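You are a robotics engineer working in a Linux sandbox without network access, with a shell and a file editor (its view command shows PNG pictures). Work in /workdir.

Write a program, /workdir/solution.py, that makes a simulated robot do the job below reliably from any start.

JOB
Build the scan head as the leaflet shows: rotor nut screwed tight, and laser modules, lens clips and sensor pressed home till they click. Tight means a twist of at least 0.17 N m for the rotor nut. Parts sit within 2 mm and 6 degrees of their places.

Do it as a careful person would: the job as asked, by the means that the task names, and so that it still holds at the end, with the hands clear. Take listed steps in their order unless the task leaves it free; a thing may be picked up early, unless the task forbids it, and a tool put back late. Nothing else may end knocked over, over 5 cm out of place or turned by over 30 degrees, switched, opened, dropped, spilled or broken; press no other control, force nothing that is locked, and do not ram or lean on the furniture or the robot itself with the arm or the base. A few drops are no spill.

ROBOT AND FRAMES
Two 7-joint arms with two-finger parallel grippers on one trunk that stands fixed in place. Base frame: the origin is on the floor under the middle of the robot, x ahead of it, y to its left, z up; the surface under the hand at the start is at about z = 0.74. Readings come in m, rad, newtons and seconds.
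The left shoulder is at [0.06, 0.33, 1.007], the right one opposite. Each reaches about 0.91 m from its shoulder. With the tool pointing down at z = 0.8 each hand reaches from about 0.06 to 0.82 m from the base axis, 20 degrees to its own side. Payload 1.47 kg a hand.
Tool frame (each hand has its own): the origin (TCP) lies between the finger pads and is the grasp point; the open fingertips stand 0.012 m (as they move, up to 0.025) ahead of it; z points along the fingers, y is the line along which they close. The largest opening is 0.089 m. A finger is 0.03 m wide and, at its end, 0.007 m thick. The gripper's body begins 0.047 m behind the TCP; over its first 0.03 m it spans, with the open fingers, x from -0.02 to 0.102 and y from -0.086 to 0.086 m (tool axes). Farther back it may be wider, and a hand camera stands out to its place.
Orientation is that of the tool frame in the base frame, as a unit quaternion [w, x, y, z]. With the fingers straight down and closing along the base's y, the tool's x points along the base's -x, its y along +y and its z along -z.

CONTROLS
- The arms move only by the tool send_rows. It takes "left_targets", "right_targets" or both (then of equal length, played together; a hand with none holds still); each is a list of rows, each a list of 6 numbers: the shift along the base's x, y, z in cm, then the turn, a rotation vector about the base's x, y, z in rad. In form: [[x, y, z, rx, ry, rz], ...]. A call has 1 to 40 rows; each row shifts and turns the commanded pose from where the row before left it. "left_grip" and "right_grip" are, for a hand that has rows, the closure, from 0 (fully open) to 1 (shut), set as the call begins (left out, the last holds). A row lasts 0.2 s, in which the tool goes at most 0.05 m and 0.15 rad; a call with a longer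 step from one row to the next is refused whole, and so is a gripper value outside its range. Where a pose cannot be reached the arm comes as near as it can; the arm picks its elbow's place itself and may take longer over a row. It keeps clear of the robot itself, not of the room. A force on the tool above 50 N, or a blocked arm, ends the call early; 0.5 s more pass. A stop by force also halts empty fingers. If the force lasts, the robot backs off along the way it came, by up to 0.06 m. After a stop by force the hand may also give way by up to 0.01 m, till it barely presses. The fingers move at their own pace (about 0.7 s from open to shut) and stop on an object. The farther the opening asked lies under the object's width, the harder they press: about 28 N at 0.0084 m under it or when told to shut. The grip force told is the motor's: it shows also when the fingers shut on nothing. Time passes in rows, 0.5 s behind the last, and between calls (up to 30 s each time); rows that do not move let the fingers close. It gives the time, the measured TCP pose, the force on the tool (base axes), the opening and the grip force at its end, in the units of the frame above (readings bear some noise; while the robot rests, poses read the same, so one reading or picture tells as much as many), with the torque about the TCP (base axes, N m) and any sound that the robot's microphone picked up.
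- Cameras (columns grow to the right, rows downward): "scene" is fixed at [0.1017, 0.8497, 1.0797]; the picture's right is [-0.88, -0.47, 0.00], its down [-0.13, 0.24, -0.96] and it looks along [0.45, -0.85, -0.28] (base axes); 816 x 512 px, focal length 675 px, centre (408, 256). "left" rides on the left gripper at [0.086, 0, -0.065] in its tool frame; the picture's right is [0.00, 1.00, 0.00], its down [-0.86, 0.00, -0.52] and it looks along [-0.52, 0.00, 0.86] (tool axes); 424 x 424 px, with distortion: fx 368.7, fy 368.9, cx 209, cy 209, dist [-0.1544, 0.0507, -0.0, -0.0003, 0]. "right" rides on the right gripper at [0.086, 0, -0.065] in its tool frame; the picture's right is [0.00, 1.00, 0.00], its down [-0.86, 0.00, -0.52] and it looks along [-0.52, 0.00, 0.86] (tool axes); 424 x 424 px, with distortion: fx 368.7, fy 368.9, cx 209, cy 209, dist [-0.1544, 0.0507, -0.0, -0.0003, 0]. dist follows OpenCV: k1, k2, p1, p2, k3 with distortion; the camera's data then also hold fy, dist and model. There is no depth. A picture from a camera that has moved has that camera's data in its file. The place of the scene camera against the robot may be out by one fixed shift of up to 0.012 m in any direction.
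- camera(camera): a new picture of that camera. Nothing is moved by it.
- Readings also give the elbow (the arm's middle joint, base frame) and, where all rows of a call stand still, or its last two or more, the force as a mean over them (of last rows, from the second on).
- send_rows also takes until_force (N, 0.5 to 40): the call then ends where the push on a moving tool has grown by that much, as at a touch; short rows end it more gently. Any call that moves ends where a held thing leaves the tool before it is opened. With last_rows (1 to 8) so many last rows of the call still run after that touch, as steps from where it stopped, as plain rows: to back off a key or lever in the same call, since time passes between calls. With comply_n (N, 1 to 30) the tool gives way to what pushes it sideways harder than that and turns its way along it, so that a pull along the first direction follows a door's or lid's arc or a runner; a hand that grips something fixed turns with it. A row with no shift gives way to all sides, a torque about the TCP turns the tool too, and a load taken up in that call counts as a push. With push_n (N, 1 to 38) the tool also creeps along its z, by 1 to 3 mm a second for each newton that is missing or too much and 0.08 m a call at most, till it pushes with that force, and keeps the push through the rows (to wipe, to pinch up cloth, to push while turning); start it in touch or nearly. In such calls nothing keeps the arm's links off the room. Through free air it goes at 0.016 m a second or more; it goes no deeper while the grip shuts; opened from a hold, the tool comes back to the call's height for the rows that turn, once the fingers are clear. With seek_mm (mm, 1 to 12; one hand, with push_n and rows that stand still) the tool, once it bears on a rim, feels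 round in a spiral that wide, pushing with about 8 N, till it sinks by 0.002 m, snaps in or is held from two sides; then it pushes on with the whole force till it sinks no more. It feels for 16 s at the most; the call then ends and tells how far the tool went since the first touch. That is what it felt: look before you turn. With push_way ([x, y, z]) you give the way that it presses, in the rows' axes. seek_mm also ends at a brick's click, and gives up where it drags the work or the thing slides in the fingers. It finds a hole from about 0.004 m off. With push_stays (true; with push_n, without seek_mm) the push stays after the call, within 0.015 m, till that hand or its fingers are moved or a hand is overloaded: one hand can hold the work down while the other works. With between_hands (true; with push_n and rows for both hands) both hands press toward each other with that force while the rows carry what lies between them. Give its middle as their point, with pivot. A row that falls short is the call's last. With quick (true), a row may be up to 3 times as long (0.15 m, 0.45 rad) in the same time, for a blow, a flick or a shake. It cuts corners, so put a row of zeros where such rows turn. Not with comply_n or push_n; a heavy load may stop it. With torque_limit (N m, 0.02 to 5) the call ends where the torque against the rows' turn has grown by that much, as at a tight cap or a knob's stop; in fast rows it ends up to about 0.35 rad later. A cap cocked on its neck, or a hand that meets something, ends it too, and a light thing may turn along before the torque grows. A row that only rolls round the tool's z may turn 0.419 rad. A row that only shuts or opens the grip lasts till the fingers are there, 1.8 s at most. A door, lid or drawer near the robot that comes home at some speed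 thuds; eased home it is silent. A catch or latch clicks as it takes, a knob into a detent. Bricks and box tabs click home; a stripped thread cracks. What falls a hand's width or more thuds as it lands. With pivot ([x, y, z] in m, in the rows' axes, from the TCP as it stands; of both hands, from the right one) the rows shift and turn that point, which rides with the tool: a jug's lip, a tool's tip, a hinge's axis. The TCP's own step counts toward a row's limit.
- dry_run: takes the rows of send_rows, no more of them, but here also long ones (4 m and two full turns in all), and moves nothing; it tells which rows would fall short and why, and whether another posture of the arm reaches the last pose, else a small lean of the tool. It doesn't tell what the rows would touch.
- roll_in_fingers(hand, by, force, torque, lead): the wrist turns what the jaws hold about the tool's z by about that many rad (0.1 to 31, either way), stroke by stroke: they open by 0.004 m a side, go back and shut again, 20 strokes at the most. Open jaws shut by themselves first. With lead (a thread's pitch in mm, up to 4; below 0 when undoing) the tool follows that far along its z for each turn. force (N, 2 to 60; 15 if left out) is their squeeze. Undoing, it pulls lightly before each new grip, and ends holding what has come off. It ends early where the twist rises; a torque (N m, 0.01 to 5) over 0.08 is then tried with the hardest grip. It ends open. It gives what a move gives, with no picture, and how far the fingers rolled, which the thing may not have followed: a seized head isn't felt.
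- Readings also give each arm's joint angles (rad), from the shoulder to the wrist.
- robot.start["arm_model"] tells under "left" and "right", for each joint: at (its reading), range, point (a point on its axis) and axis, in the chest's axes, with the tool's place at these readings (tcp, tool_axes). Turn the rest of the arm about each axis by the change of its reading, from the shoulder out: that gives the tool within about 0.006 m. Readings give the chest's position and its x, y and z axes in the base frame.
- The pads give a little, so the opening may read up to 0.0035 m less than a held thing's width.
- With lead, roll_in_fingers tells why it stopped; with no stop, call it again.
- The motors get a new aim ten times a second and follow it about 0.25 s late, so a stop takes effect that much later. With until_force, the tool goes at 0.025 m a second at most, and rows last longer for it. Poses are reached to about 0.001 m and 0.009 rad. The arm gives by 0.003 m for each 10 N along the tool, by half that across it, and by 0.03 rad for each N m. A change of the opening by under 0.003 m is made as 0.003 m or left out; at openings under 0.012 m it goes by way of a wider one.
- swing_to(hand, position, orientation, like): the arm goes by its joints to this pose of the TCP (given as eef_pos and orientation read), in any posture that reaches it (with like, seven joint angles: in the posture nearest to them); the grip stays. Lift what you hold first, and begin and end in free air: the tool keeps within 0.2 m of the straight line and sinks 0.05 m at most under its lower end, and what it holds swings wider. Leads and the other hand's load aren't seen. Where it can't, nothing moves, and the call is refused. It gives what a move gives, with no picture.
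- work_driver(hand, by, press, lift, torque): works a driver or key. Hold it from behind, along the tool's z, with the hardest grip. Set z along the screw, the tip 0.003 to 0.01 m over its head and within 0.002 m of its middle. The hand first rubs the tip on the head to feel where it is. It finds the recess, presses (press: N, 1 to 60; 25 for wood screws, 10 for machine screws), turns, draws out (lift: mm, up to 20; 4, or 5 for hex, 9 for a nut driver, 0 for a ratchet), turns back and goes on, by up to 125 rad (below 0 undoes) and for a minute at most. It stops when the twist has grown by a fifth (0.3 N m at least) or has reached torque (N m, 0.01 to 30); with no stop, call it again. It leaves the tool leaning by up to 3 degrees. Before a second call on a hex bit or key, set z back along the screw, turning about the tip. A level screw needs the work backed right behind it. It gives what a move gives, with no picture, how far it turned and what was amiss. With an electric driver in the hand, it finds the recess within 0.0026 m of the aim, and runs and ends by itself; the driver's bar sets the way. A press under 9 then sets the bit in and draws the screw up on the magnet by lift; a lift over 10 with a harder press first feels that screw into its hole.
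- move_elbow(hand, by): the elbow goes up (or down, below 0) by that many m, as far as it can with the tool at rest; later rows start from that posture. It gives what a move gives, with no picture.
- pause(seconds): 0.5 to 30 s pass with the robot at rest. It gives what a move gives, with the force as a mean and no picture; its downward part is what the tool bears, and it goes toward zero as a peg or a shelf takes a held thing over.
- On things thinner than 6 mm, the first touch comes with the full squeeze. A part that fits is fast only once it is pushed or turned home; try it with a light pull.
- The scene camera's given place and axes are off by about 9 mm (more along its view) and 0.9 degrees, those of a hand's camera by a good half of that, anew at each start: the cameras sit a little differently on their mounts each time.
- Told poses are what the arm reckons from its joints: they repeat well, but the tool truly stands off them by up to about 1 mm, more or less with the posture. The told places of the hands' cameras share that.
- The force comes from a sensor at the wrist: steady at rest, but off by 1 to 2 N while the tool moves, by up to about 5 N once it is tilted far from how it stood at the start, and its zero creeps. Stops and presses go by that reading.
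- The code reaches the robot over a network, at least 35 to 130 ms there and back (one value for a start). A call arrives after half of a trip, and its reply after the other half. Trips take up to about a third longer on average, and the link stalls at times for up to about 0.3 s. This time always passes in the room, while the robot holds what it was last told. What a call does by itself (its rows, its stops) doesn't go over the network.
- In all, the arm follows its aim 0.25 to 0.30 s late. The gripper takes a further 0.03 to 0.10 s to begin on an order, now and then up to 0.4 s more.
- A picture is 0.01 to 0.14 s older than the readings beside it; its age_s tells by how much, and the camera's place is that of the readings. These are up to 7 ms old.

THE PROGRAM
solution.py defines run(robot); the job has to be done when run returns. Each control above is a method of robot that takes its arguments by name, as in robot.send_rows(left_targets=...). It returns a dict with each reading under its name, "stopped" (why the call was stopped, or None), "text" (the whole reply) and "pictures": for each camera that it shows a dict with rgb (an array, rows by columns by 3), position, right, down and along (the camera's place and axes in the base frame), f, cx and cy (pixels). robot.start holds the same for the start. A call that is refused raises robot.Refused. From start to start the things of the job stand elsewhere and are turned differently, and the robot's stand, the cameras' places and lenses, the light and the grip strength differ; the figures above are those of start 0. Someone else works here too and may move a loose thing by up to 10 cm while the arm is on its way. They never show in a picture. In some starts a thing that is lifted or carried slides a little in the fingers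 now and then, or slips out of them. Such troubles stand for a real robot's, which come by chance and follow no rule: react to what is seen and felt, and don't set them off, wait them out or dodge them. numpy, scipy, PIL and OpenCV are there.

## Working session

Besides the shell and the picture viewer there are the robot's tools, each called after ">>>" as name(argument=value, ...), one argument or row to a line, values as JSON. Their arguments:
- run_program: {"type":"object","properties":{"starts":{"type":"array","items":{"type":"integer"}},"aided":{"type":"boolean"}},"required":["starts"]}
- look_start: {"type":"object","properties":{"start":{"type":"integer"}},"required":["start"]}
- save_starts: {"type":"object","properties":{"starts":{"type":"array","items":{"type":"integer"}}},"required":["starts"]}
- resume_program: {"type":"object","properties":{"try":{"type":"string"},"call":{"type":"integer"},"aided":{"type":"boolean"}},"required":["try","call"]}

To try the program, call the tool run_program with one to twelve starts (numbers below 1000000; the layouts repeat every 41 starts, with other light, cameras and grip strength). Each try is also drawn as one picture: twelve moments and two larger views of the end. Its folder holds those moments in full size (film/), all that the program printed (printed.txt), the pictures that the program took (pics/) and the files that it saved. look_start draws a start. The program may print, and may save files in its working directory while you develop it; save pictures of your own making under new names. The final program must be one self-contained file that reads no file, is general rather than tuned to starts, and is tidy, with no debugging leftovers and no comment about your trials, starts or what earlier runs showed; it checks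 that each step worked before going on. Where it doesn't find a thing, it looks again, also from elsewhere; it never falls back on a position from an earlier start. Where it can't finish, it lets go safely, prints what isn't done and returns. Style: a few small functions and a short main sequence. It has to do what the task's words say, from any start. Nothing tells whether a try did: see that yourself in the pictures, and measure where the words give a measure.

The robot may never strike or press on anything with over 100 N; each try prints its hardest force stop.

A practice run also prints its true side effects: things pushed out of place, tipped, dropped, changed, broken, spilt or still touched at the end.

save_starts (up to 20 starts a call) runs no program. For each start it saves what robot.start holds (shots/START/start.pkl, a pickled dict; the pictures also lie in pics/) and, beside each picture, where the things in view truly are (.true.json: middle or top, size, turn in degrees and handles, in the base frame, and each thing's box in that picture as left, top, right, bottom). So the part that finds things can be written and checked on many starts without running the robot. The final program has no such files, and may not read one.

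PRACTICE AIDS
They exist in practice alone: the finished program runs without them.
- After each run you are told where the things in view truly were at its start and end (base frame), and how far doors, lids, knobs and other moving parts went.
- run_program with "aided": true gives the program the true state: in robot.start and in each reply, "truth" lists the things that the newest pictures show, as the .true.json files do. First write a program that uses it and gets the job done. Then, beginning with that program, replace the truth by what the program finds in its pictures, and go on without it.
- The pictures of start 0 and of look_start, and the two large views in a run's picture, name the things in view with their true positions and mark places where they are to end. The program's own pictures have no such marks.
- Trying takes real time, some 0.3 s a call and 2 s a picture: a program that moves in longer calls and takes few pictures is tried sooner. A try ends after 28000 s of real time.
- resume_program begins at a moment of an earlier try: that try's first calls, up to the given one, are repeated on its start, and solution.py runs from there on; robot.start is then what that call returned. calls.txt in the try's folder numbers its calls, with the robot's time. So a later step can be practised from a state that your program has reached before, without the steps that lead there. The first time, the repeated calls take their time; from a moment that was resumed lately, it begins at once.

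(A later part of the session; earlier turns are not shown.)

View /workdir/pics/a.png

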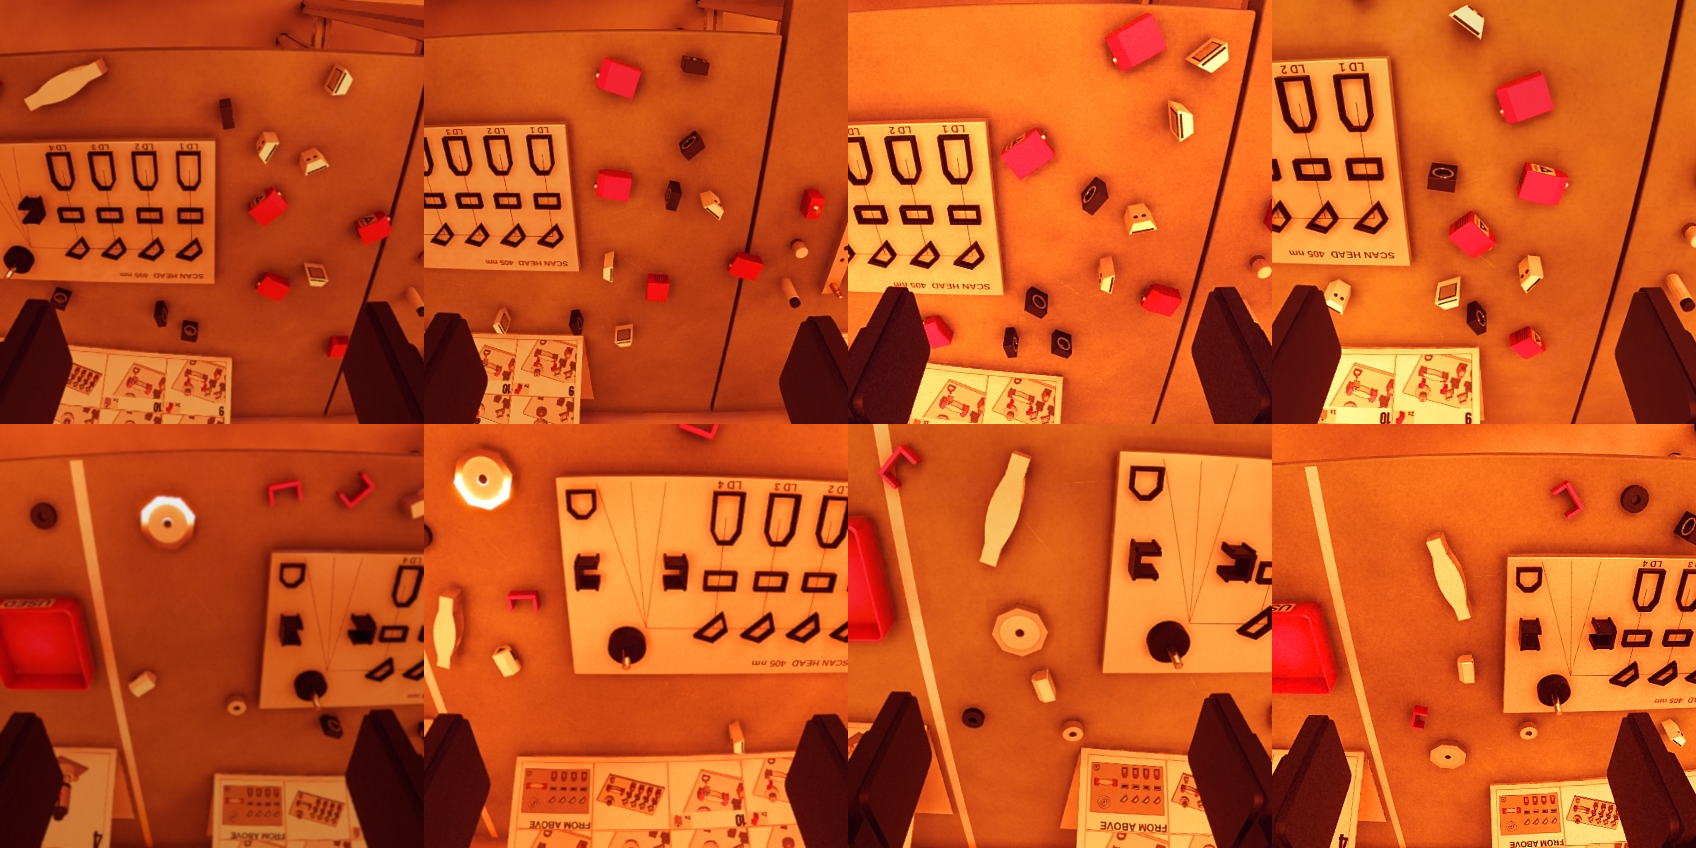

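```bash
mkdir -p /workdir/dev; cd /workdir; cat > dev/geo.py <<'E'
import numpy as np, cv2, json, pickle
from scipy.spatial.transform import Rotation as Rot
def ray(p,uv):
    uv=np.asarray(uv,float).reshape(-1,1,2)
    K=np.array([[p['f'],0,p['cx']],[0,p.get('fy',p['f']),p['cy']],[0,0,1.]])
    d=np.array(p.get('dist',[0]*5),float)
    n=cv2.undistortPointsIter(uv,K,d,None,None,(3,50,1e-9)).reshape(-1,2)
    R=np.array([p['right'],p['down'],p['along']]).T
    return (R@np.c_[n,np.ones(len(n))].T).T
def onz(p,uv,z):
    r=ray(p,uv); o=np.array(p['position'])
    return o+r*((z-o[2])/r[:,2])[:,None]
E
cd dev; python3 - <<'E'
from geo import *
d=pickle.load(open('../shots/0/start.pkl','rb'))
p=d['pictures']['scene']
b=onz(p,[(255,324),(412,247),(147,300)],0.74);print(b)
u=b[1]-b[0];u/=np.linalg.norm(u)
o=p['position']
for uv,bb in (((148,108),b[0]),((338,94),b[1])):
    r=ray(p,uv)[0]; t=((bb-o)@u)/(r@u); print(o+t*r)
print(onz(p,[(346,345),(521,386),(599,290),(463,268)],0.75))
E
```

```text
[[ 0.6823631   0.19421789  0.74      ]
 [ 0.67791027 -0.25551883  0.74      ]
 [ 0.88754358  0.19443654  0.74      ]]
[0.84555475 0.19260213 1.02057336]
[ 0.83847864 -0.25710861  1.0216151 ]
[[ 0.52251435  0.21534398  0.75      ]
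 [ 0.29968606  0.21955442  0.75      ]
 [ 0.29795564 -0.13636297  0.75      ]
 [ 0.52415338 -0.14470273  0.75      ]]
```

```bash
cd /workdir; cat > dev/explib.py <<'E'
import numpy as np, pickle, time
from scipy.spatial.transform import Rotation as Rot
CAM_T=np.array([0.086,0,-0.065])
CAM_R=np.array([[0,1,0],[-0.8553,0,-0.5181],[-0.5181,0,0.8553]]).T
DOWN=np.diag([-1.,1,-1])
def Rz(a): return Rot.from_rotvec([0,0,a]).as_matrix()
def Ry(a): return Rot.from_rotvec([0,a,0]).as_matrix()
def Rx(a): return Rot.from_rotvec([a,0,0]).as_matrix()
class X:
    def __init__(s,robot): s.r=robot; s.last=robot.start; s.n=0; s.shots=[]
    def pose(s,h):
        q=s.last[h+'_orientation']; return np.array(s.last[h+'_eef_pos']),Rot.from_quat([*q[1:],q[0]]).as_matrix()
    def go(s,h,p,R=None,grip=None,step=0.04,verbose=True,**kw):
        p0,R0=s.pose(h); R=R0 if R is None else R
        rv=Rot.from_matrix(R@R0.T).as_rotvec(); d=np.array(p)-p0
        n=int(max(1,np.ceil(np.linalg.norm(d)/step),np.ceil(np.linalg.norm(rv)/0.14)))
        a={h+'_targets':[[*(d*100/n),*(rv/n)]]*n}
        if grip is not None: a[h+'_grip']=grip
        t=time.time(); s.last=s.r.send_rows(**a,**kw)
        p1,R1=s.pose(h)
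        if verbose: print('go',h,np.round(p,4),'err',np.round((p1-p)*1e3,1),np.round(Rot.from_matrix(R1@R.T).as_rotvec(),3),s.last['stopped'],'F',s.last[h+'_contact_force'],'w',s.last[h+'_width'],'t',s.last['clock'],round(time.time()-t,2),list(s.last.get('pictures',{})))
        return s.last
    def shot(s,h,tag=''):
        t=time.time(); r=s.r.camera(camera=h); p=dict(r['pictures'][h]); p['tag']=tag; p['hand']=h
        if h!='scene': p['tcp'],p['R']=s.pose(h)
        p['truth']=r.get('truth')
        s.shots.append(p); 
        if len(s.shots)==1: print(r['text'],list(r),time.time()-t)
        return p
    def save(s): pickle.dump(s.shots,open('shots.pkl','wb'))
    def view(s,h,target,dist,R,tag=''):
        along=R@CAM_R[:,2]
        s.go(h,np.array(target)-dist*along-R@CAM_T,R); return s.shot(h,tag)
E
cat dev/explib.py > solution.py; cat >> solution.py <<'E'
def run(robot):
    x=X(robot)
    b=np.array([0.68,0.194,0.74]); up=np.array([0.5,0,0.866])
    for row,hh in enumerate([0.235,0.14,0.055]):
        for col in (range(4) if row!=1 else range(3,-1,-1)):
            t=b+up*hh+np.array([0,-0.065-0.107*col,0])
            x.view('right',t,0.16 if row<2 else 0.17,Ry([-0.5,-0.4,-0.05][row])@DOWN,f'leaf{row}{col}')
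    print(x.last['text'])
    x.go('right',[0.45,-0.1,1.0],DOWN)
    for y in (-0.08,0.0,0.08,0.16):
        x.view('right',[0.42,y,0.75],0.22,Ry(0.4)@DOWN,'plate')
    for t in ([0.25,0.04,0.745],[0.27,-0.33,0.745],[0.62,-0.27,0.745],[0.394,-0.151,0.75],[0.289,-0.193,0.746],[0.493,-0.135,0.748]):
        x.go('right',x.pose('right')[0]+[0,0,0.03])
        x.view('right',t,0.17,DOWN,'part')
    x.save()
E
```

```text
(no output)
```

>>> run_program(
  starts=[0],
  aided=true,
)

```text
start 0: the program ran to its end; ended at 51 s after 51 calls; force stops 0; side effects: none; picture: runs/004_start0/film.png
truly, at the start (base frame, m): collimator lens middle [0.319, 0.276, 0.756], turned -169.0 degrees; beam mirror middle [0.499, 0.381, 0.757], turned 56.0 degrees; collimator lens middle [0.24, 0.176, 0.756], turned 94.0 degrees; beam mirror middle [0.588, 0.023, 0.757], turned -124.0 degrees; collimator lens middle [0.557, 0.19, 0.756], turned -3.0 degrees; beam mirror middle [0.578, 0.065, 0.757], turned 0.0 degrees; collimator lens middle [0.405, 0.356, 0.756], turned 149.0 degrees; beam mirror middle [0.605, 0.156, 0.757], turned 11.0 degrees; polygon mirror middle [0.289, -0.193, 0.746], turned -94.0 degrees; clamp ring middle [0.25, -0.026, 0.744], turned -175.0 degrees; long scan lens middle [0.394, -0.151, 0.753], turned -62.0 degrees; laser module middle [0.344, 0.348, 0.75], turned 34.0 degrees; laser module middle [0.702, 0.305, 0.75], turned -136.0 degrees; laser module middle [0.581, 0.262, 0.75], turned -44.0 degrees; laser module middle [0.258, 0.355, 0.75], turned -103.0 degrees; rotor nut middle [0.493, -0.135, 0.748], turned 56.0 degrees
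truly, at the end (base frame, m): collimator lens middle [0.319, 0.276, 0.756], turned -169.0 degrees; beam mirror middle [0.499, 0.381, 0.757], turned 56.0 degrees; collimator lens middle [0.24, 0.176, 0.756], turned 94.0 degrees; beam mirror middle [0.588, 0.023, 0.757], turned -124.0 degrees; collimator lens middle [0.557, 0.19, 0.756], turned -3.0 degrees; beam mirror middle [0.578, 0.065, 0.757], turned 0.0 degrees; collimator lens middle [0.405, 0.356, 0.756], turned 149.0 degrees; beam mirror middle [0.605, 0.156, 0.757], turned 11.0 degrees; polygon mirror middle [0.289, -0.193, 0.746], turned -94.0 degrees; clamp ring middle [0.25, -0.026, 0.744], turned -175.0 degrees; long scan lens middle [0.394, -0.151, 0.753], turned -62.0 degrees; laser module middle [0.344, 0.348, 0.75], turned 34.0 degrees; laser module middle [0.702, 0.305, 0.75], turned -136.0 degrees; laser module middle [0.581, 0.262, 0.75], turned -44.0 degrees; laser module middle [0.258, 0.355, 0.75], turned -103.0 degrees; rotor nut middle [0.493, -0.135, 0.748], turned 56.0 degrees
t_force: [0.1, 0.0, 0.1]
right_wrist_torque: [-0.01, 0.02, 0.0]
right_width: 0.0888
right_grasp_force: 0.1
right_joint angles: [0.243, 0.707, -0.038, 1.326, 0.012, 1.063, -2.934]
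right_elbow: [0.2842, -0.2769, 1.1959]
right joints allow a turn about the tool's z of: [6.283, -0.175]
chest position: [-0.0001, 0.0001, 1.007]
chest axes: [[1.0, 0.0, 0.0], [0.0, 1.0, 0.0], [0.0, 0.0, 1.0]]
go right [ 0.45 -0.1   1.  ] err [-0.3 -0.8  0. ] [ 0.    -0.004  0.   ] None F [-0.1, -0.1, 0.2] w 0.0888 t 24.0 0.68 []
go right [ 0.4422 -0.08    0.8743] err [-0.5 -1.3 -0.1] [-0.004  0.003  0.001] None F [0.0, -0.1, 0.1] w 0.0888 t 26.2 0.63 []
go right [0.4422 0.     0.8743] err [ 0.3  0.2 -0.5] [0.002 0.001 0.002] None F [0.1, -0.3, -0.4] w 0.0888 t 27.6 0.39 []
go right [0.4422 0.08   0.8743] err [-0.5 -0.1 -0.1] [-0.002 -0.001  0.   ] None F [-0.3, 0.3, -0.1] w 0.0888 t 29.0 0.33 []
go right [0.4422 0.16   0.8743] err [ 0.2  0.  -0.2] [-0.001  0.001 -0.006] None F [-0.1, -0.1, -0.1] w 0.0888 t 30.5 0.33 []
go right [0.4424 0.16   0.9041] err [-0.1 -0.2 -0.1] [ 0.002 -0.    -0.002] None F [-0.3, -0.4, -0.6] w 0.0888 t 31.3 0.29 []
go right [0.2479 0.04   0.8254] err [0.1 0.7 1.2] [0.004 0.004 0.006] None F [0.1, 0.1, 0.0] w 0.0888 t 34.1 0.76 []
go right [0.248  0.0407 0.8566] err [-0.6 -0.3 -0.8] [0. 0. 0.] None F [0.1, 0.3, -0.2] w 0.0888 t 35.7 0.4 []
go right [ 0.2679 -0.33    0.8254] err [2.4 0.6 0.9] [-0.002 -0.002  0.   ] None F [0.0, 0.1, 0.1] w 0.0888 t 39.1 0.87 []
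go right [ 0.2703 -0.3294  0.8563] err [-0.8  0.1 -0.3] [ 0.    -0.004  0.   ] None F [-0.3, 0.3, -0.3] w 0.0888 t 40.0 0.25 []
go right [ 0.6179 -0.27    0.8254] err [-0.1 -0.2  0.2] [-0.004  0.004  0.   ] None F [-0.9, 0.1, 1.0] w 0.0888 t 42.6 0.73 []
go right [ 0.6178 -0.2702  0.8556] err [ 0.1  0.1 -0.9] [ 0.    -0.004  0.   ] None F [0.3, 0.1, -0.3] w 0.0888 t 43.4 0.28 []
go right [ 0.3919 -0.151   0.8304] err [-0.4  0.   0.9] [ 0.002 -0.002 -0.004] None F [0.2, -0.3, -0.3] w 0.0888 t 45.4 0.5 []
go right [ 0.3915 -0.151   0.8613] err [ 0.4 -0.1 -0. ] [0.002 0.004 0.002] None F [0.1, -0.1, 0.1] w 0.0888 t 47.1 0.36 []
go right [ 0.2869 -0.193   0.8264] err [-0.5 -0.6 -1.2] [ 0.004  0.    -0.002] None F [0.4, 0.4, 0.2] w 0.0888 t 48.3 0.31 []
go right [ 0.2864 -0.1936  0.8552] err [-0.6  0.5  1.1] [-0.008 -0.006  0.002] None F [-0.3, 0.1, 0.0] w 0.0888 t 49.1 0.24 []
go right [ 0.4909 -0.135   0.8284] err [ 0.6  0.2 -0.4] [ 0.002  0.006 -0.002] None F [-0.2, 0.3, 0.0] w 0.0888 t 51.1 0.46 []
```

```bash
cd /workdir; ls runs/004_start0 runs/004_start0/pics | head -20; head -c 2500 runs/004_start0/printed.txt; head -5 runs/004_start0/calls.txt; cat > dev/mont.py <<'E'
import sys,pickle,numpy as np,cv2
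from PIL import Image
def mont(ims,cols,out='/workdir/pics/a.png',scale=1.0,rot=False):
    ims=[cv2.resize(np.ascontiguousarray(i[::-1,::-1] if rot else i),None,fx=scale,fy=scale,interpolation=cv2.INTER_CUBIC if scale>1 else cv2.INTER_AREA) for i in ims]
    h=max(i.shape[0] for i in ims);w=max(i.shape[1] for i in ims)
    W=np.zeros((h*((len(ims)+cols-1)//cols),w*cols,3),np.uint8)
    for k,i in enumerate(ims):
        if i.ndim==2: i=np.dstack([i]*3)
        W[k//cols*h:k//cols*h+i.shape[0],k%cols*w:k%cols*w+i.shape[1]]=i
    Image.fromarray(W).save(out)
E
cd dev; python3 -c "
from mont import *
S=pickle.load(open('../runs/004_start0/shots.pkl','rb'))
L=sorted([s for s in S if s['tag'].startswith('leaf')],key=lambda s:s['tag'])
mont([s['rgb'][60:360,60:360] for s in L],4,scale=1.5,rot=True)
mont([s['rgb'] for s in S[12:]],4,out='/workdir/pics/b.png')
"
```

```text
runs/004_start0:
calls.txt
film
film.png
pics
printed.txt
shots.pkl
solution.py

runs/004_start0/pics:
000_left.json
000_left.png
000_right.json
000_right.png
000_scene.json
000_scene.png
002_right.json
002_right.png
004_right.json
004_right.png
go right [0.7658 0.129  1.0081] err [-69.7 -34.7  10.4] [0.002 0.089 0.   ] None F [0.1, 0.2, -0.3] w 0.0888 t 2.9 1.02 []
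taken ['stopped', 'text', 'taken', 'truth', 'pictures'] 0.43790555000305176
go right [0.7658 0.022  1.0081] err [ 0.  -0.3  0.1] [-0.002  0.001 -0.   ] None F [0.3, 0.2, 0.0] w 0.0888 t 4.4 0.44 []
go right [ 0.7658 -0.085   1.0081] err [-0.6  1.1  0.4] [0.002 0.003 0.   ] None F [0.3, 0.1, 0.0] w 0.0888 t 6.5 0.46 []
go right [ 0.7658 -0.192   1.0081] err [-0.2 -1.   0.4] [ 0.    -0.001 -0.002] None F [0.0, -0.5, -0.4] w 0.0888 t 7.9 0.42 []
go right [ 0.7249 -0.192   0.9286] err [ 1.1  0.3 -0.8] [ 0.    -0.007  0.   ] None F [0.0, -0.1, 0.0] w 0.0888 t 9.9 0.52 []
go right [ 0.7249 -0.085   0.9286] err [-0.6 -1.6  0.6] [-0.004  0.003  0.001] None F [0.1, 0.3, 0.4] w 0.0888 t 12.0 0.49 []
go right [0.7249 0.022  0.9286] err [-0.4  0.8  0.3] [-0.     0.003  0.002] None F [0.1, 0.5, 0.0] w 0.0888 t 13.4 0.4 []
go right [0.7249 0.129  0.9286] err [ -0.5 -33.7  -0.6] [ 0.004 -0.001  0.001] None F [0.3, 0.2, -0.1] w 0.0888 t 14.9 0.47 []
go right [0.7014 0.129  0.8678] err [ 20.9 -33.1  58.9] [ 0.002 -0.344  0.002] None F [0.3, 0.1, 0.1] w 0.0888 t 16.7 0.47 []
go right [0.7014 0.022  0.8678] err [0.6 7.7 6.5] [ 0.002 -0.046 -0.002] None F [0.2, 0.1, 0.1] w 0.0888 t 18.2 0.47 []
go right [ 0.7014 -0.085   0.8678] err [-1.4  1.2 -0.8] [0.008 0.002 0.002] None F [-0.1, 0.5, -0.1] w 0.0888 t 19.5 0.42 []
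go right [ 0.7014 -0.192   0.8678] err [2.  0.5 1. ] [-0.004  0.004 -0.   ] None F [0.1, 0.0, 0.1] w 0.0888 t 21.6 0.52 []
clock: 21.6
left_eef_pos: [0.5007, 0.3977, 1.0669]
left_orientation: [0.0, 0.0, 1.0, 0.0]
left_contact_force: [0.0, 0.2, 0.0]
left_wrist_torque: [-0.05, 0.01, 0.0]
left_width: 0.0888
left_grasp_force: 0.1
left_joint angles: [-1.529, -0.372, 1.164, 1.866, 0.342, 1.436, 2.704]
left_elbow: [0.1047, 0.2411, 1.288]
right_eef_pos: [0.7034, -0.1915, 0.8688]
right_orientation: [0.023, 0.0, 1.0, -0.002]
right_contact_force: [0.1, 0.0, 0.1]
right_wrist_torque: [-0.01, 0.02, 0.0]
right_width: 0.0888
right_grasp_force: 0.1
right_joint angles: [0.243, 0.707, -0.038, 1.326, 0.012, 1.063, -2.934]
right_elbow: [0.2842, -0.2769, 1.1959]
right joints allow a turn about the tool's z of: [6.283, -0.175]
chest position: [-0.0001, 0.0001, 1.007]
chest axes: [[1.0, 0.0, 0.0], [0.0, 1.0, 0.0], [0.0, 0.0, 1.0]]
go right [ 0.45 -0.1   1.  ] err [-0.3 -0.8  0. ] [ 0.    -0.004  0.   ] None F [-0.1, -0.1, 0.2] w 0.0888 t 24.0 0.68 []
go right [ 0.441 2.9 s send_rows
2 3.0 s camera
3 4.4 s send_rows
4 4.5 s camera
5 6.5 s send_rows
```

View /workdir/pics/a.png

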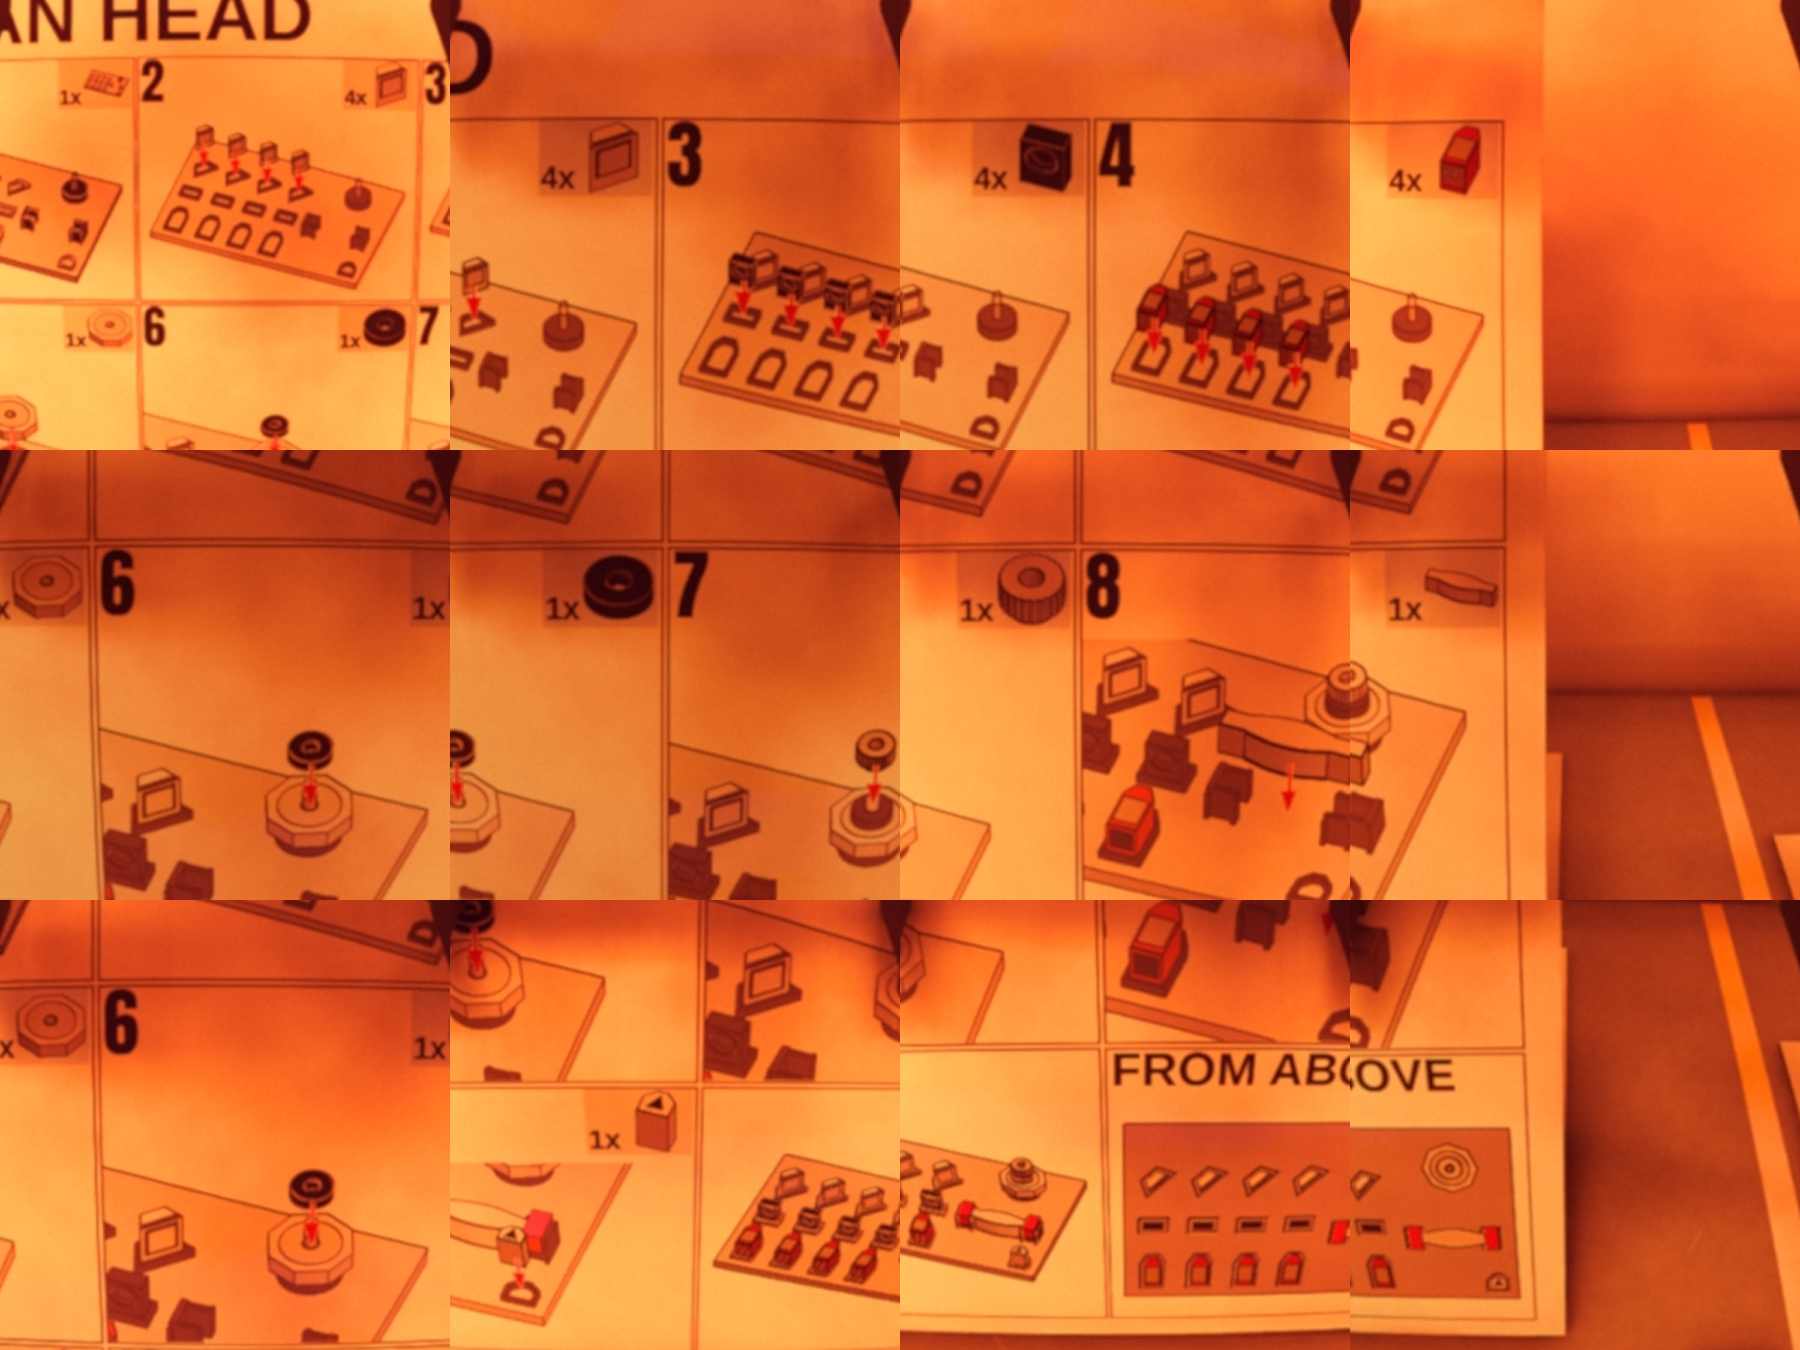

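View /workdir/pics/b.png

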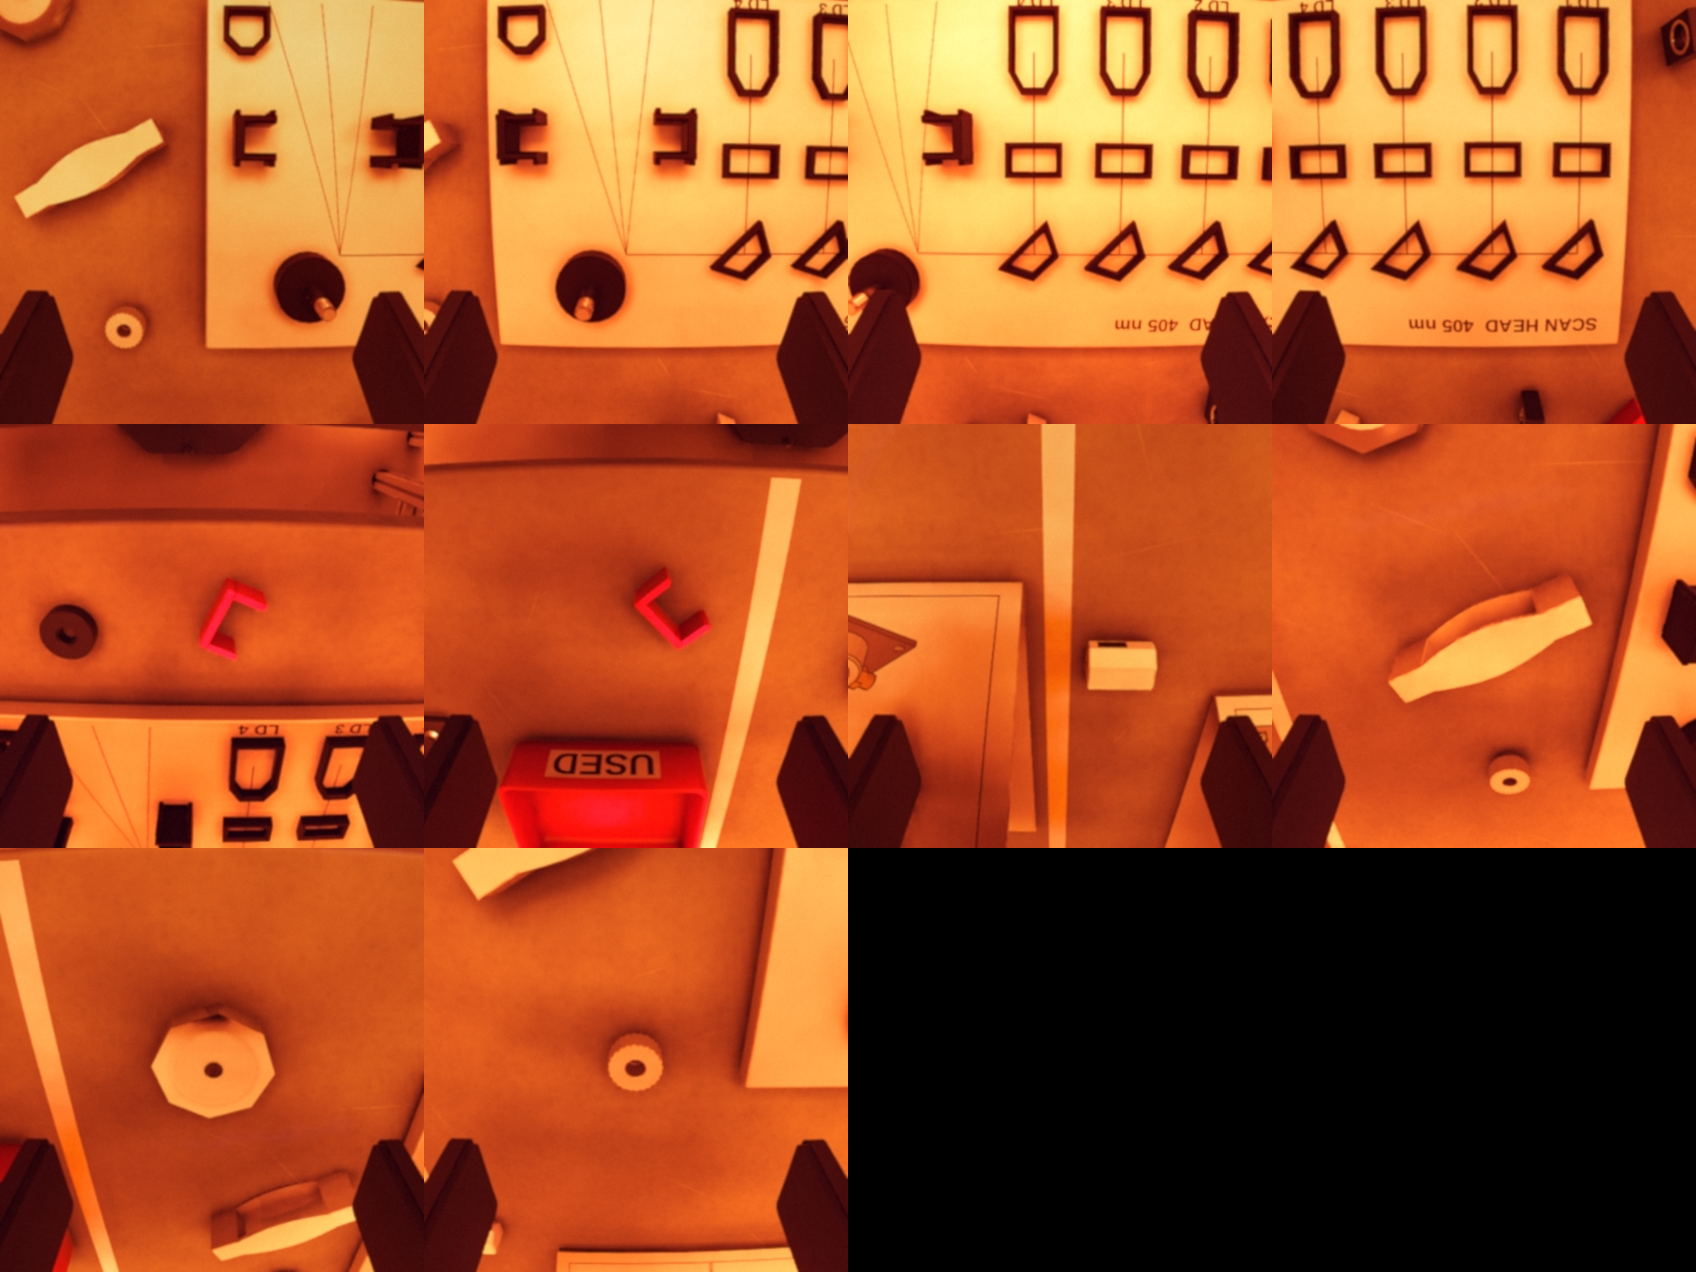

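```bash
cd /workdir; cat dev/explib.py > solution.py; cat >> solution.py <<'E'
def run(robot):
    x=X(robot)
    t=time.time()
    r=robot.dry_run(right_targets=[[10,0,-10,0,0,0],[0,0,0,0,0,-2],[0,0,0,0,0,4]]); print({k:v for k,v in r.items()},time.time()-t)
    r=robot.dry_run(right_targets=[[10,0,-10,0,0,0],[0,0,0,0,0,2],[0,0,0,0,0,2]]); print({k:v for k,v in r.items()},time.time()-t)
    r=robot.dry_run(right_targets=[[10,0,-10,0,0,0],[0,0,0,0,0,-2],[0,0,0,0,0,-2]]); print({k:v for k,v in r.items()},time.time()-t)
    r=robot.dry_run(right_targets=[[40,0,-25,0,0,0]]); print({k:v for k,v in r.items()},time.time()-t)
    P=np.array([0.45,-0.05,0.9])
    x.go('right',P,DOWN)
    for i in range(4): x.go('right',P,DOWN)
    print('zero rows')
    def rel(rows,**kw):
        x.last=robot.send_rows(right_targets=rows,**kw); p,R=x.pose('right'); print(rows[0],len(rows),np.round((p-P)*1e3,1),np.round(Rot.from_matrix(R@DOWN.T).as_rotvec(),4),x.last['right_width'],x.last['right_grasp_force'],x.last['clock'],x.last['right_contact_force'])
    for i in range(3): rel([[0]*6]*3)
    for i in range(6): rel([[0.02,0,0,0,0,0]])
    for i in range(4): rel([[0,0.05,0,0,0,0]])
    for i in range(4): rel([[0,0,-0.5,0,0,0]])
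    for i in range(3): rel([[0,0,-0.5,0,0,0]]*2,until_force=3)
    for i in range(3): rel([[0,0,0.5,0,0,0]]*2+[[0]*6]*3)
    for g in (0.2,0.4,0.6,0.8,0.9,1,0.5,0):
        rel([[0]*6],right_grip=g); x.shot('right','grip%.1f'%g)
    print(x.last.keys())
    t=time.time()
    x.last=robot.swing_to(hand='right',position=[0.45,-0.2,0.95],orientation=[0,1,0,0]); print(x.last['text'],time.time()-t)
    x.save()
E
```

```text
(no output)
```

>>> run_program(
  starts=[0],
)

```text
start 0: the program ran to its end; ended at 40 s after 49 calls; force stops 0; side effects: none; picture: runs/005_start0/film.png
truly, at the start (base frame, m): collimator lens middle [0.319, 0.276, 0.756], turned -169.0 degrees; beam mirror middle [0.499, 0.381, 0.757], turned 56.0 degrees; collimator lens middle [0.24, 0.176, 0.756], turned 94.0 degrees; beam mirror middle [0.588, 0.023, 0.757], turned -124.0 degrees; collimator lens middle [0.557, 0.19, 0.756], turned -3.0 degrees; beam mirror middle [0.578, 0.065, 0.757], turned 0.0 degrees; collimator lens middle [0.405, 0.356, 0.756], turned 149.0 degrees; beam mirror middle [0.605, 0.156, 0.757], turned 11.0 degrees; polygon mirror middle [0.289, -0.193, 0.746], turned -94.0 degrees; clamp ring middle [0.25, -0.026, 0.744], turned -175.0 degrees; long scan lens middle [0.394, -0.151, 0.753], turned -62.0 degrees; laser module middle [0.344, 0.348, 0.75], turned 34.0 degrees; laser module middle [0.702, 0.305, 0.75], turned -136.0 degrees; laser module middle [0.581, 0.262, 0.75], turned -44.0 degrees; laser module middle [0.258, 0.355, 0.75], turned -103.0 degrees; rotor nut middle [0.493, -0.135, 0.748], turned 56.0 degrees
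truly, at the end (base frame, m): collimator lens middle [0.319, 0.276, 0.756], turned -169.0 degrees; beam mirror middle [0.499, 0.381, 0.757], turned 56.0 degrees; collimator lens middle [0.24, 0.176, 0.756], turned 94.0 degrees; beam mirror middle [0.588, 0.023, 0.757], turned -124.0 degrees; collimator lens middle [0.557, 0.19, 0.756], turned -3.0 degrees; beam mirror middle [0.578, 0.065, 0.757], turned 0.0 degrees; collimator lens middle [0.405, 0.356, 0.756], turned 149.0 degrees; beam mirror middle [0.605, 0.156, 0.757], turned 11.0 degrees; polygon mirror middle [0.289, -0.193, 0.746], turned -94.0 degrees; clamp ring middle [0.25, -0.026, 0.744], turned -175.0 degrees; long scan lens middle [0.394, -0.151, 0.753], turned -62.0 degrees; laser module middle [0.344, 0.348, 0.75], turned 34.0 degrees; laser module middle [0.702, 0.305, 0.75], turned -136.0 degrees; laser module middle [0.581, 0.262, 0.75], turned -44.0 degrees; laser module middle [0.258, 0.355, 0.75], turned -103.0 degrees; rotor nut middle [0.493, -0.135, 0.748], turned 56.0 degrees
.0, 0.0]
[0, 0, -0.5, 0, 0, 0] 2 [  0.8   2.2 -30.3] [0. 0. 0.] 0.0888 0.1 20.8 [0.1, 0.1, 0.0]
[0, 0, -0.5, 0, 0, 0] 2 [  0.5   1.9 -40.7] [0. 0. 0.] 0.0888 0.0 21.8 [0.0, 0.2, 0.2]
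[0, 0, -0.5, 0, 0, 0] 2 [  0.8   2.1 -50.6] [0. 0. 0.] 0.0888 0.0 22.8 [0.2, 0.0, 0.1]
[0, 0, 0.5, 0, 0, 0] 5 [  1.4   2.  -40.5] [0. 0. 0.] 0.0888 0.1 24.3 [0.0, 0.1, 0.0]
[0, 0, 0.5, 0, 0, 0] 5 [  1.    1.8 -30.9] [0. 0. 0.] 0.0888 0.1 25.9 [0.0, 0.0, 0.1]
[0, 0, 0.5, 0, 0, 0] 5 [  0.8   2.  -20.5] [0. 0. 0.] 0.0888 0.1 27.5 [0.0, 0.1, 0.0]
[0, 0, 0, 0, 0, 0] 1 [  0.8   2.  -20.5] [0. 0. 0.] 0.0708 0.0 28.5 [0.1, 0.1, 0.0]
taken ['stopped', 'text', 'taken', 'pictures'] 0.3804802894592285
[0, 0, 0, 0, 0, 0] 1 [  0.8   2.  -20.5] [0. 0. 0.] 0.0528 0.0 29.6 [0.1, 0.0, -0.1]
[0, 0, 0, 0, 0, 0] 1 [  0.8   2.  -20.5] [0. 0. 0.] 0.036 0.1 30.7 [0.1, -0.1, 0.0]
[0, 0, 0, 0, 0, 0] 1 [  0.8   2.  -20.5] [0. 0. 0.] 0.0181 0.1 31.8 [0.0, 0.2, 0.0]
[0, 0, 0, 0, 0, 0] 1 [  0.8   2.  -20.5] [0. 0. 0.] 0.008 0.1 32.8 [0.0, 0.1, -0.1]
[0, 0, 0, 0, 0, 0] 1 [  0.8   2.  -20.5] [0. 0. 0.] 0.0 22.7 33.9 [0.0, -0.1, 0.0]
[0, 0, 0, 0, 0, 0] 1 [  0.8   2.  -20.5] [0. 0. 0.] 0.044 0.1 35.2 [0.1, 0.0, -0.1]
[0, 0, 0, 0, 0, 0] 1 [  0.8   2.  -20.5] [0. 0. 0.] 0.0888 0.0 36.4 [0.0, 0.0, -0.2]
dict_keys(['stopped', 'text', 'clock', 'left_eef_pos', 'left_orientation', 'left_contact_force', 'left_mean force', 'left_wrist_torque', 'left_width', 'left_grasp_force', 'left_joint angles', 'left_elbow', 'right_eef_pos', 'right_orientation', 'right_contact_force', 'right_mean force', 'right_wrist_torque', 'right_width', 'right_grasp_force', 'right_joint angles', 'right_elbow', "right joints allow a turn about the tool's z of", 'chest position', 'chest axes', 'pictures'])
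clock: 40.4
left_eef_pos: [0.5006, 0.3976, 1.0669]
left_orientation: [0.0, 0.0, 1.0, 0.0]
left_contact_force: [-0.1, 0.3, 0.0]
left_wrist_torque: [-0.06, -0.02, 0.0]
left_width: 0.0888
left_grasp_force: 0.0
left_joint angles: [-1.529, -0.372, 1.164, 1.866, 0.344, 1.436, 2.704]
left_elbow: [0.105, 0.2409, 1.2871]
right_eef_pos: [0.4499, -0.2001, 0.9498]
right_orientation: [-0.001, 1.0, 0.001, 0.002]
right_contact_force: [0.2, 0.3, 0.1]
right_wrist_torque: [-0.04, 0.03, 0.0]
right_width: 0.0888
right_grasp_force: 0.3
right_joint angles: [-0.033, -0.187, 0.339, 2.285, 0.073, 1.033, 0.26]
right_elbow: [0.0549, -0.3119, 1.3039]
chest position: [-0.0001, 0.0001, 1.007]
chest axes: [[1.0, 0.0, 0.0], [0.0, 1.0, 0.0], [0.0, 0.0, 1.0]] 0.9640374183654785
```

```bash
cd /workdir; head -c 5000 runs/005_start0/printed.txt
```

```text
{'stopped': None, 'text': 'right hand would fall short: row 3 (row 3: joint 7 at its end (1 is at the shoulder); short by 0.0 m and 0.681 rad; another posture of the arm reaches the last pose)', 'right hand would fall short': 'row 3 (row 3: joint 7 at its end (1 is at the shoulder); short by 0.0 m and 0.681 rad; another posture of the arm reaches the last pose)', 'pictures': {}} 0.9645788669586182
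{'stopped': None, 'text': 'right hand would fall short: row 2, 3 (row 2: joint 7 at its end (1 is at the shoulder); short by 0.0 m and 0.681 rad; another posture of the arm reaches the last pose)', 'right hand would fall short': 'row 2, 3 (row 2: joint 7 at its end (1 is at the shoulder); short by 0.0 m and 0.681 rad; another posture of the arm reaches the last pose)', 'pictures': {}} 1.372021198272705
{'stopped': None, 'text': 'every row is in reach', 'every row is in reach': '', 'pictures': {}} 1.4813742637634277
{'stopped': None, 'text': 'right hand would fall short: row 1 (row 1: the arm is stretched; short by 0.071 m and 0.0 rad; no clear posture reaches the last pose from here; it does with the tool turned by [0.367, -0.367, 0.0] rad about the base axes)', 'right hand would fall short': 'row 1 (row 1: the arm is stretched; short by 0.071 m and 0.0 rad; no clear posture reaches the last pose from here; it does with the tool turned by [0.367, -0.367, 0.0] rad about the base axes)', 'pictures': {}} 1.835897445678711
go right [ 0.45 -0.05  0.9 ] err [-0.8 -0.2  0.2] [ 0.     0.002 -0.002] None F [0.1, 0.2, 0.5] w 0.0888 t 2.0 0.42 []
go right [ 0.45 -0.05  0.9 ] err [ 0.7  0.5 -0.4] [0. 0. 0.] None F [0.2, 0.1, 0.1] w 0.0888 t 2.8 0.23 []
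go right [ 0.45 -0.05  0.9 ] err [-0.3  0.2 -0.3] [0. 0. 0.] None F [0.0, 0.1, 0.1] w 0.0888 t 3.6 0.21 []
go right [ 0.45 -0.05  0.9 ] err [ 0.4 -0.8  0.9] [0. 0. 0.] None F [0.1, -0.1, -0.2] w 0.0888 t 4.3 0.22 []
go right [ 0.45 -0.05  0.9 ] err [-0.1 -0.1 -0.4] [0. 0. 0.] None F [0.1, 0.1, 0.0] w 0.0888 t 5.1 0.21 []
zero rows
[0, 0, 0, 0, 0, 0] 3 [-0.1 -0.1 -0.3] [0. 0. 0.] 0.0888 0.0 6.3 [-0.1, 0.0, -0.2]
[0, 0, 0, 0, 0, 0] 3 [-0.1 -0.1 -0.3] [0. 0. 0.] 0.0888 0.0 7.5 [0.0, 0.0, -0.1]
[0, 0, 0, 0, 0, 0] 3 [-0.1 -0.1 -0.3] [0. 0. 0.] 0.0888 0.1 8.7 [0.0, 0.0, -0.1]
[0.02, 0, 0, 0, 0, 0] 1 [-0.1 -0.1 -0.3] [0. 0. 0.] 0.0888 0.1 9.5 [0.0, -0.1, 0.0]
[0.02, 0, 0, 0, 0, 0] 1 [-0.1 -0.1 -0.3] [0. 0. 0.] 0.0888 0.0 10.3 [-0.1, 0.1, 0.1]
[0.02, 0, 0, 0, 0, 0] 1 [-0.1 -0.1 -0.3] [0. 0. 0.] 0.0888 0.1 11.1 [0.0, 0.0, 0.1]
[0.02, 0, 0, 0, 0, 0] 1 [-0.1 -0.1 -0.3] [0. 0. 0.] 0.0888 0.0 11.9 [0.0, 0.0, 0.1]
[0.02, 0, 0, 0, 0, 0] 1 [ 1.   0.4 -0.1] [0. 0. 0.] 0.0888 0.0 12.7 [0.0, -0.1, 0.1]
[0.02, 0, 0, 0, 0, 0] 1 [0.9 0.4 0. ] [0. 0. 0.] 0.0888 0.1 13.4 [0.0, 0.0, 0.0]
[0, 0.05, 0, 0, 0, 0] 1 [0.9 0.4 0. ] [0. 0. 0.] 0.0888 0.0 14.2 [0.1, 0.0, -0.1]
[0, 0.05, 0, 0, 0, 0] 1 [ 0.3  1.5 -0.2] [0. 0. 0.] 0.0888 0.1 15.0 [0.2, 0.0, 0.1]
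[0, 0.05, 0, 0, 0, 0] 1 [ 1.1  2.  -0.3] [0. 0. 0.] 0.0888 0.1 15.8 [0.3, 0.2, 0.0]
[0, 0.05, 0, 0, 0, 0] 1 [ 0.7  2.8 -0.3] [0. 0. 0.] 0.0888 0.0 16.6 [0.0, 0.2, 0.2]
[0, 0, -0.5, 0, 0, 0] 1 [ 0.6  2.4 -5.7] [0. 0. 0.] 0.0888 0.1 17.4 [-0.3, -0.1, -0.1]
[0, 0, -0.5, 0, 0, 0] 1 [  0.2   2.  -11.1] [0. 0. 0.] 0.0888 0.1 18.2 [0.3, 0.3, 0.1]
[0, 0, -0.5, 0, 0, 0] 1 [  0.9   2.4 -15.2] [0. 0. 0.] 0.0888 0.1 19.0 [0.0, 0.0, 0.0]
[0, 0, -0.5, 0, 0, 0] 1 [  0.9   2.3 -21.2] [0. 0. 0.] 0.0888 0.1 19.8 [-0.3, 0.0, 0.0]
[0, 0, -0.5, 0, 0, 0] 2 [  0.8   2.2 -30.3] [0. 0. 0.] 0.0888 0.1 20.8 [0.1, 0.1, 0.0]
[0, 0, -0.5, 0, 0, 0] 2 [  0.5   1.9 -40.7] [0. 0. 0.] 0.0888 0.0 21.8 [0.0, 0.2, 0.2]
[0, 0, -0.5, 0, 0, 0] 2 [  0.8   2.1 -50.6] [0. 0. 0.] 0.0888 0.0 22.8 [0.2, 0.0, 0.1]
[0, 0, 0.5, 0, 0, 0] 5 [  1.4   2.  -40.5] [0. 0. 0.] 0.0888 0.1 24.3 [0.0, 0.1, 0.0]
[0, 0, 0.5, 0, 0, 0] 5 [  1.    1.8 -30.9] [0. 0. 0.] 0.0888 0.1 25.9 [0.0, 0.0, 0.1]
[0, 0, 0.5, 0, 0, 0] 5 [  0.8   2.  -20.5] [0. 0. 0.] 0.0888 0.1 27.5 [0.0, 0.1, 0.0]
[0, 0, 0, 0, 0, 0] 1 [  0.8   2.  -20.5] [0. 0. 0.] 0.0708 0.0 28.5 [0.1, 0.1, 0.0]
taken ['stopped', 'text', 'taken', 'pictures'] 0.3804802894592285
[0, 0, 0, 0, 0, 0] 1 [  0.8   2.  -20.5] [0. 0. 0.] 0.0528 0.0 29.6 [0.1, 0.0, -0.1]
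[0, 0, 0, 0, 0, 0] 1 [  0.8   2.  -20.5] [0. 0. 0.] 0.036 0.1 30.7 [0.1, -0.1, 0.0]
[0, 0, 0, 0, 0, 0] 1 [  0.8   2.  -20.5] [0. 0. 0.] 0.0181 0.1 31.8 [0.0, 0.2, 0.0]
[0, 0, 0, 0, 0, 0] 1 [  0.8   2.  -20.5] [0. 0. 0.] 0.008 0.1 32.8 [0.0, 0.1, -0.1]
[0, 0, 0, 0, 0, 0] 1 [  0.8   2.  -20.5] [0. 0. 0.] 0.0 22.7 33.9 [0.0, -0.1, 0.0]
[0, 0, 0, 0, 0, 0] 1 [  0.8   2.  -20.5] [0. 0. 0.] 0.044 0.1 35.2 [0.1, 0.0, -0.1]
[0, 0, 0, 0, 0, 0] 1 [  0.8   2.  -20.5] [0. 0. 0.] 0.0888 0.0 36.4 [0.0, 0.0, -0.2]
dict_keys(['stopped', 'text', 'clock', 'left_eef_pos', 'left_orientation', 'left_contact_force', 'left_mean force', 'left_wrist_torque', 'left_width', 'left_grasp_force', 'left_joint angles', 'left_elbow', 'right_eef_pos', 'right_orientation', 'right_contact_force', 'right_mean force', 'right_wrist_torque', 'right_w
```

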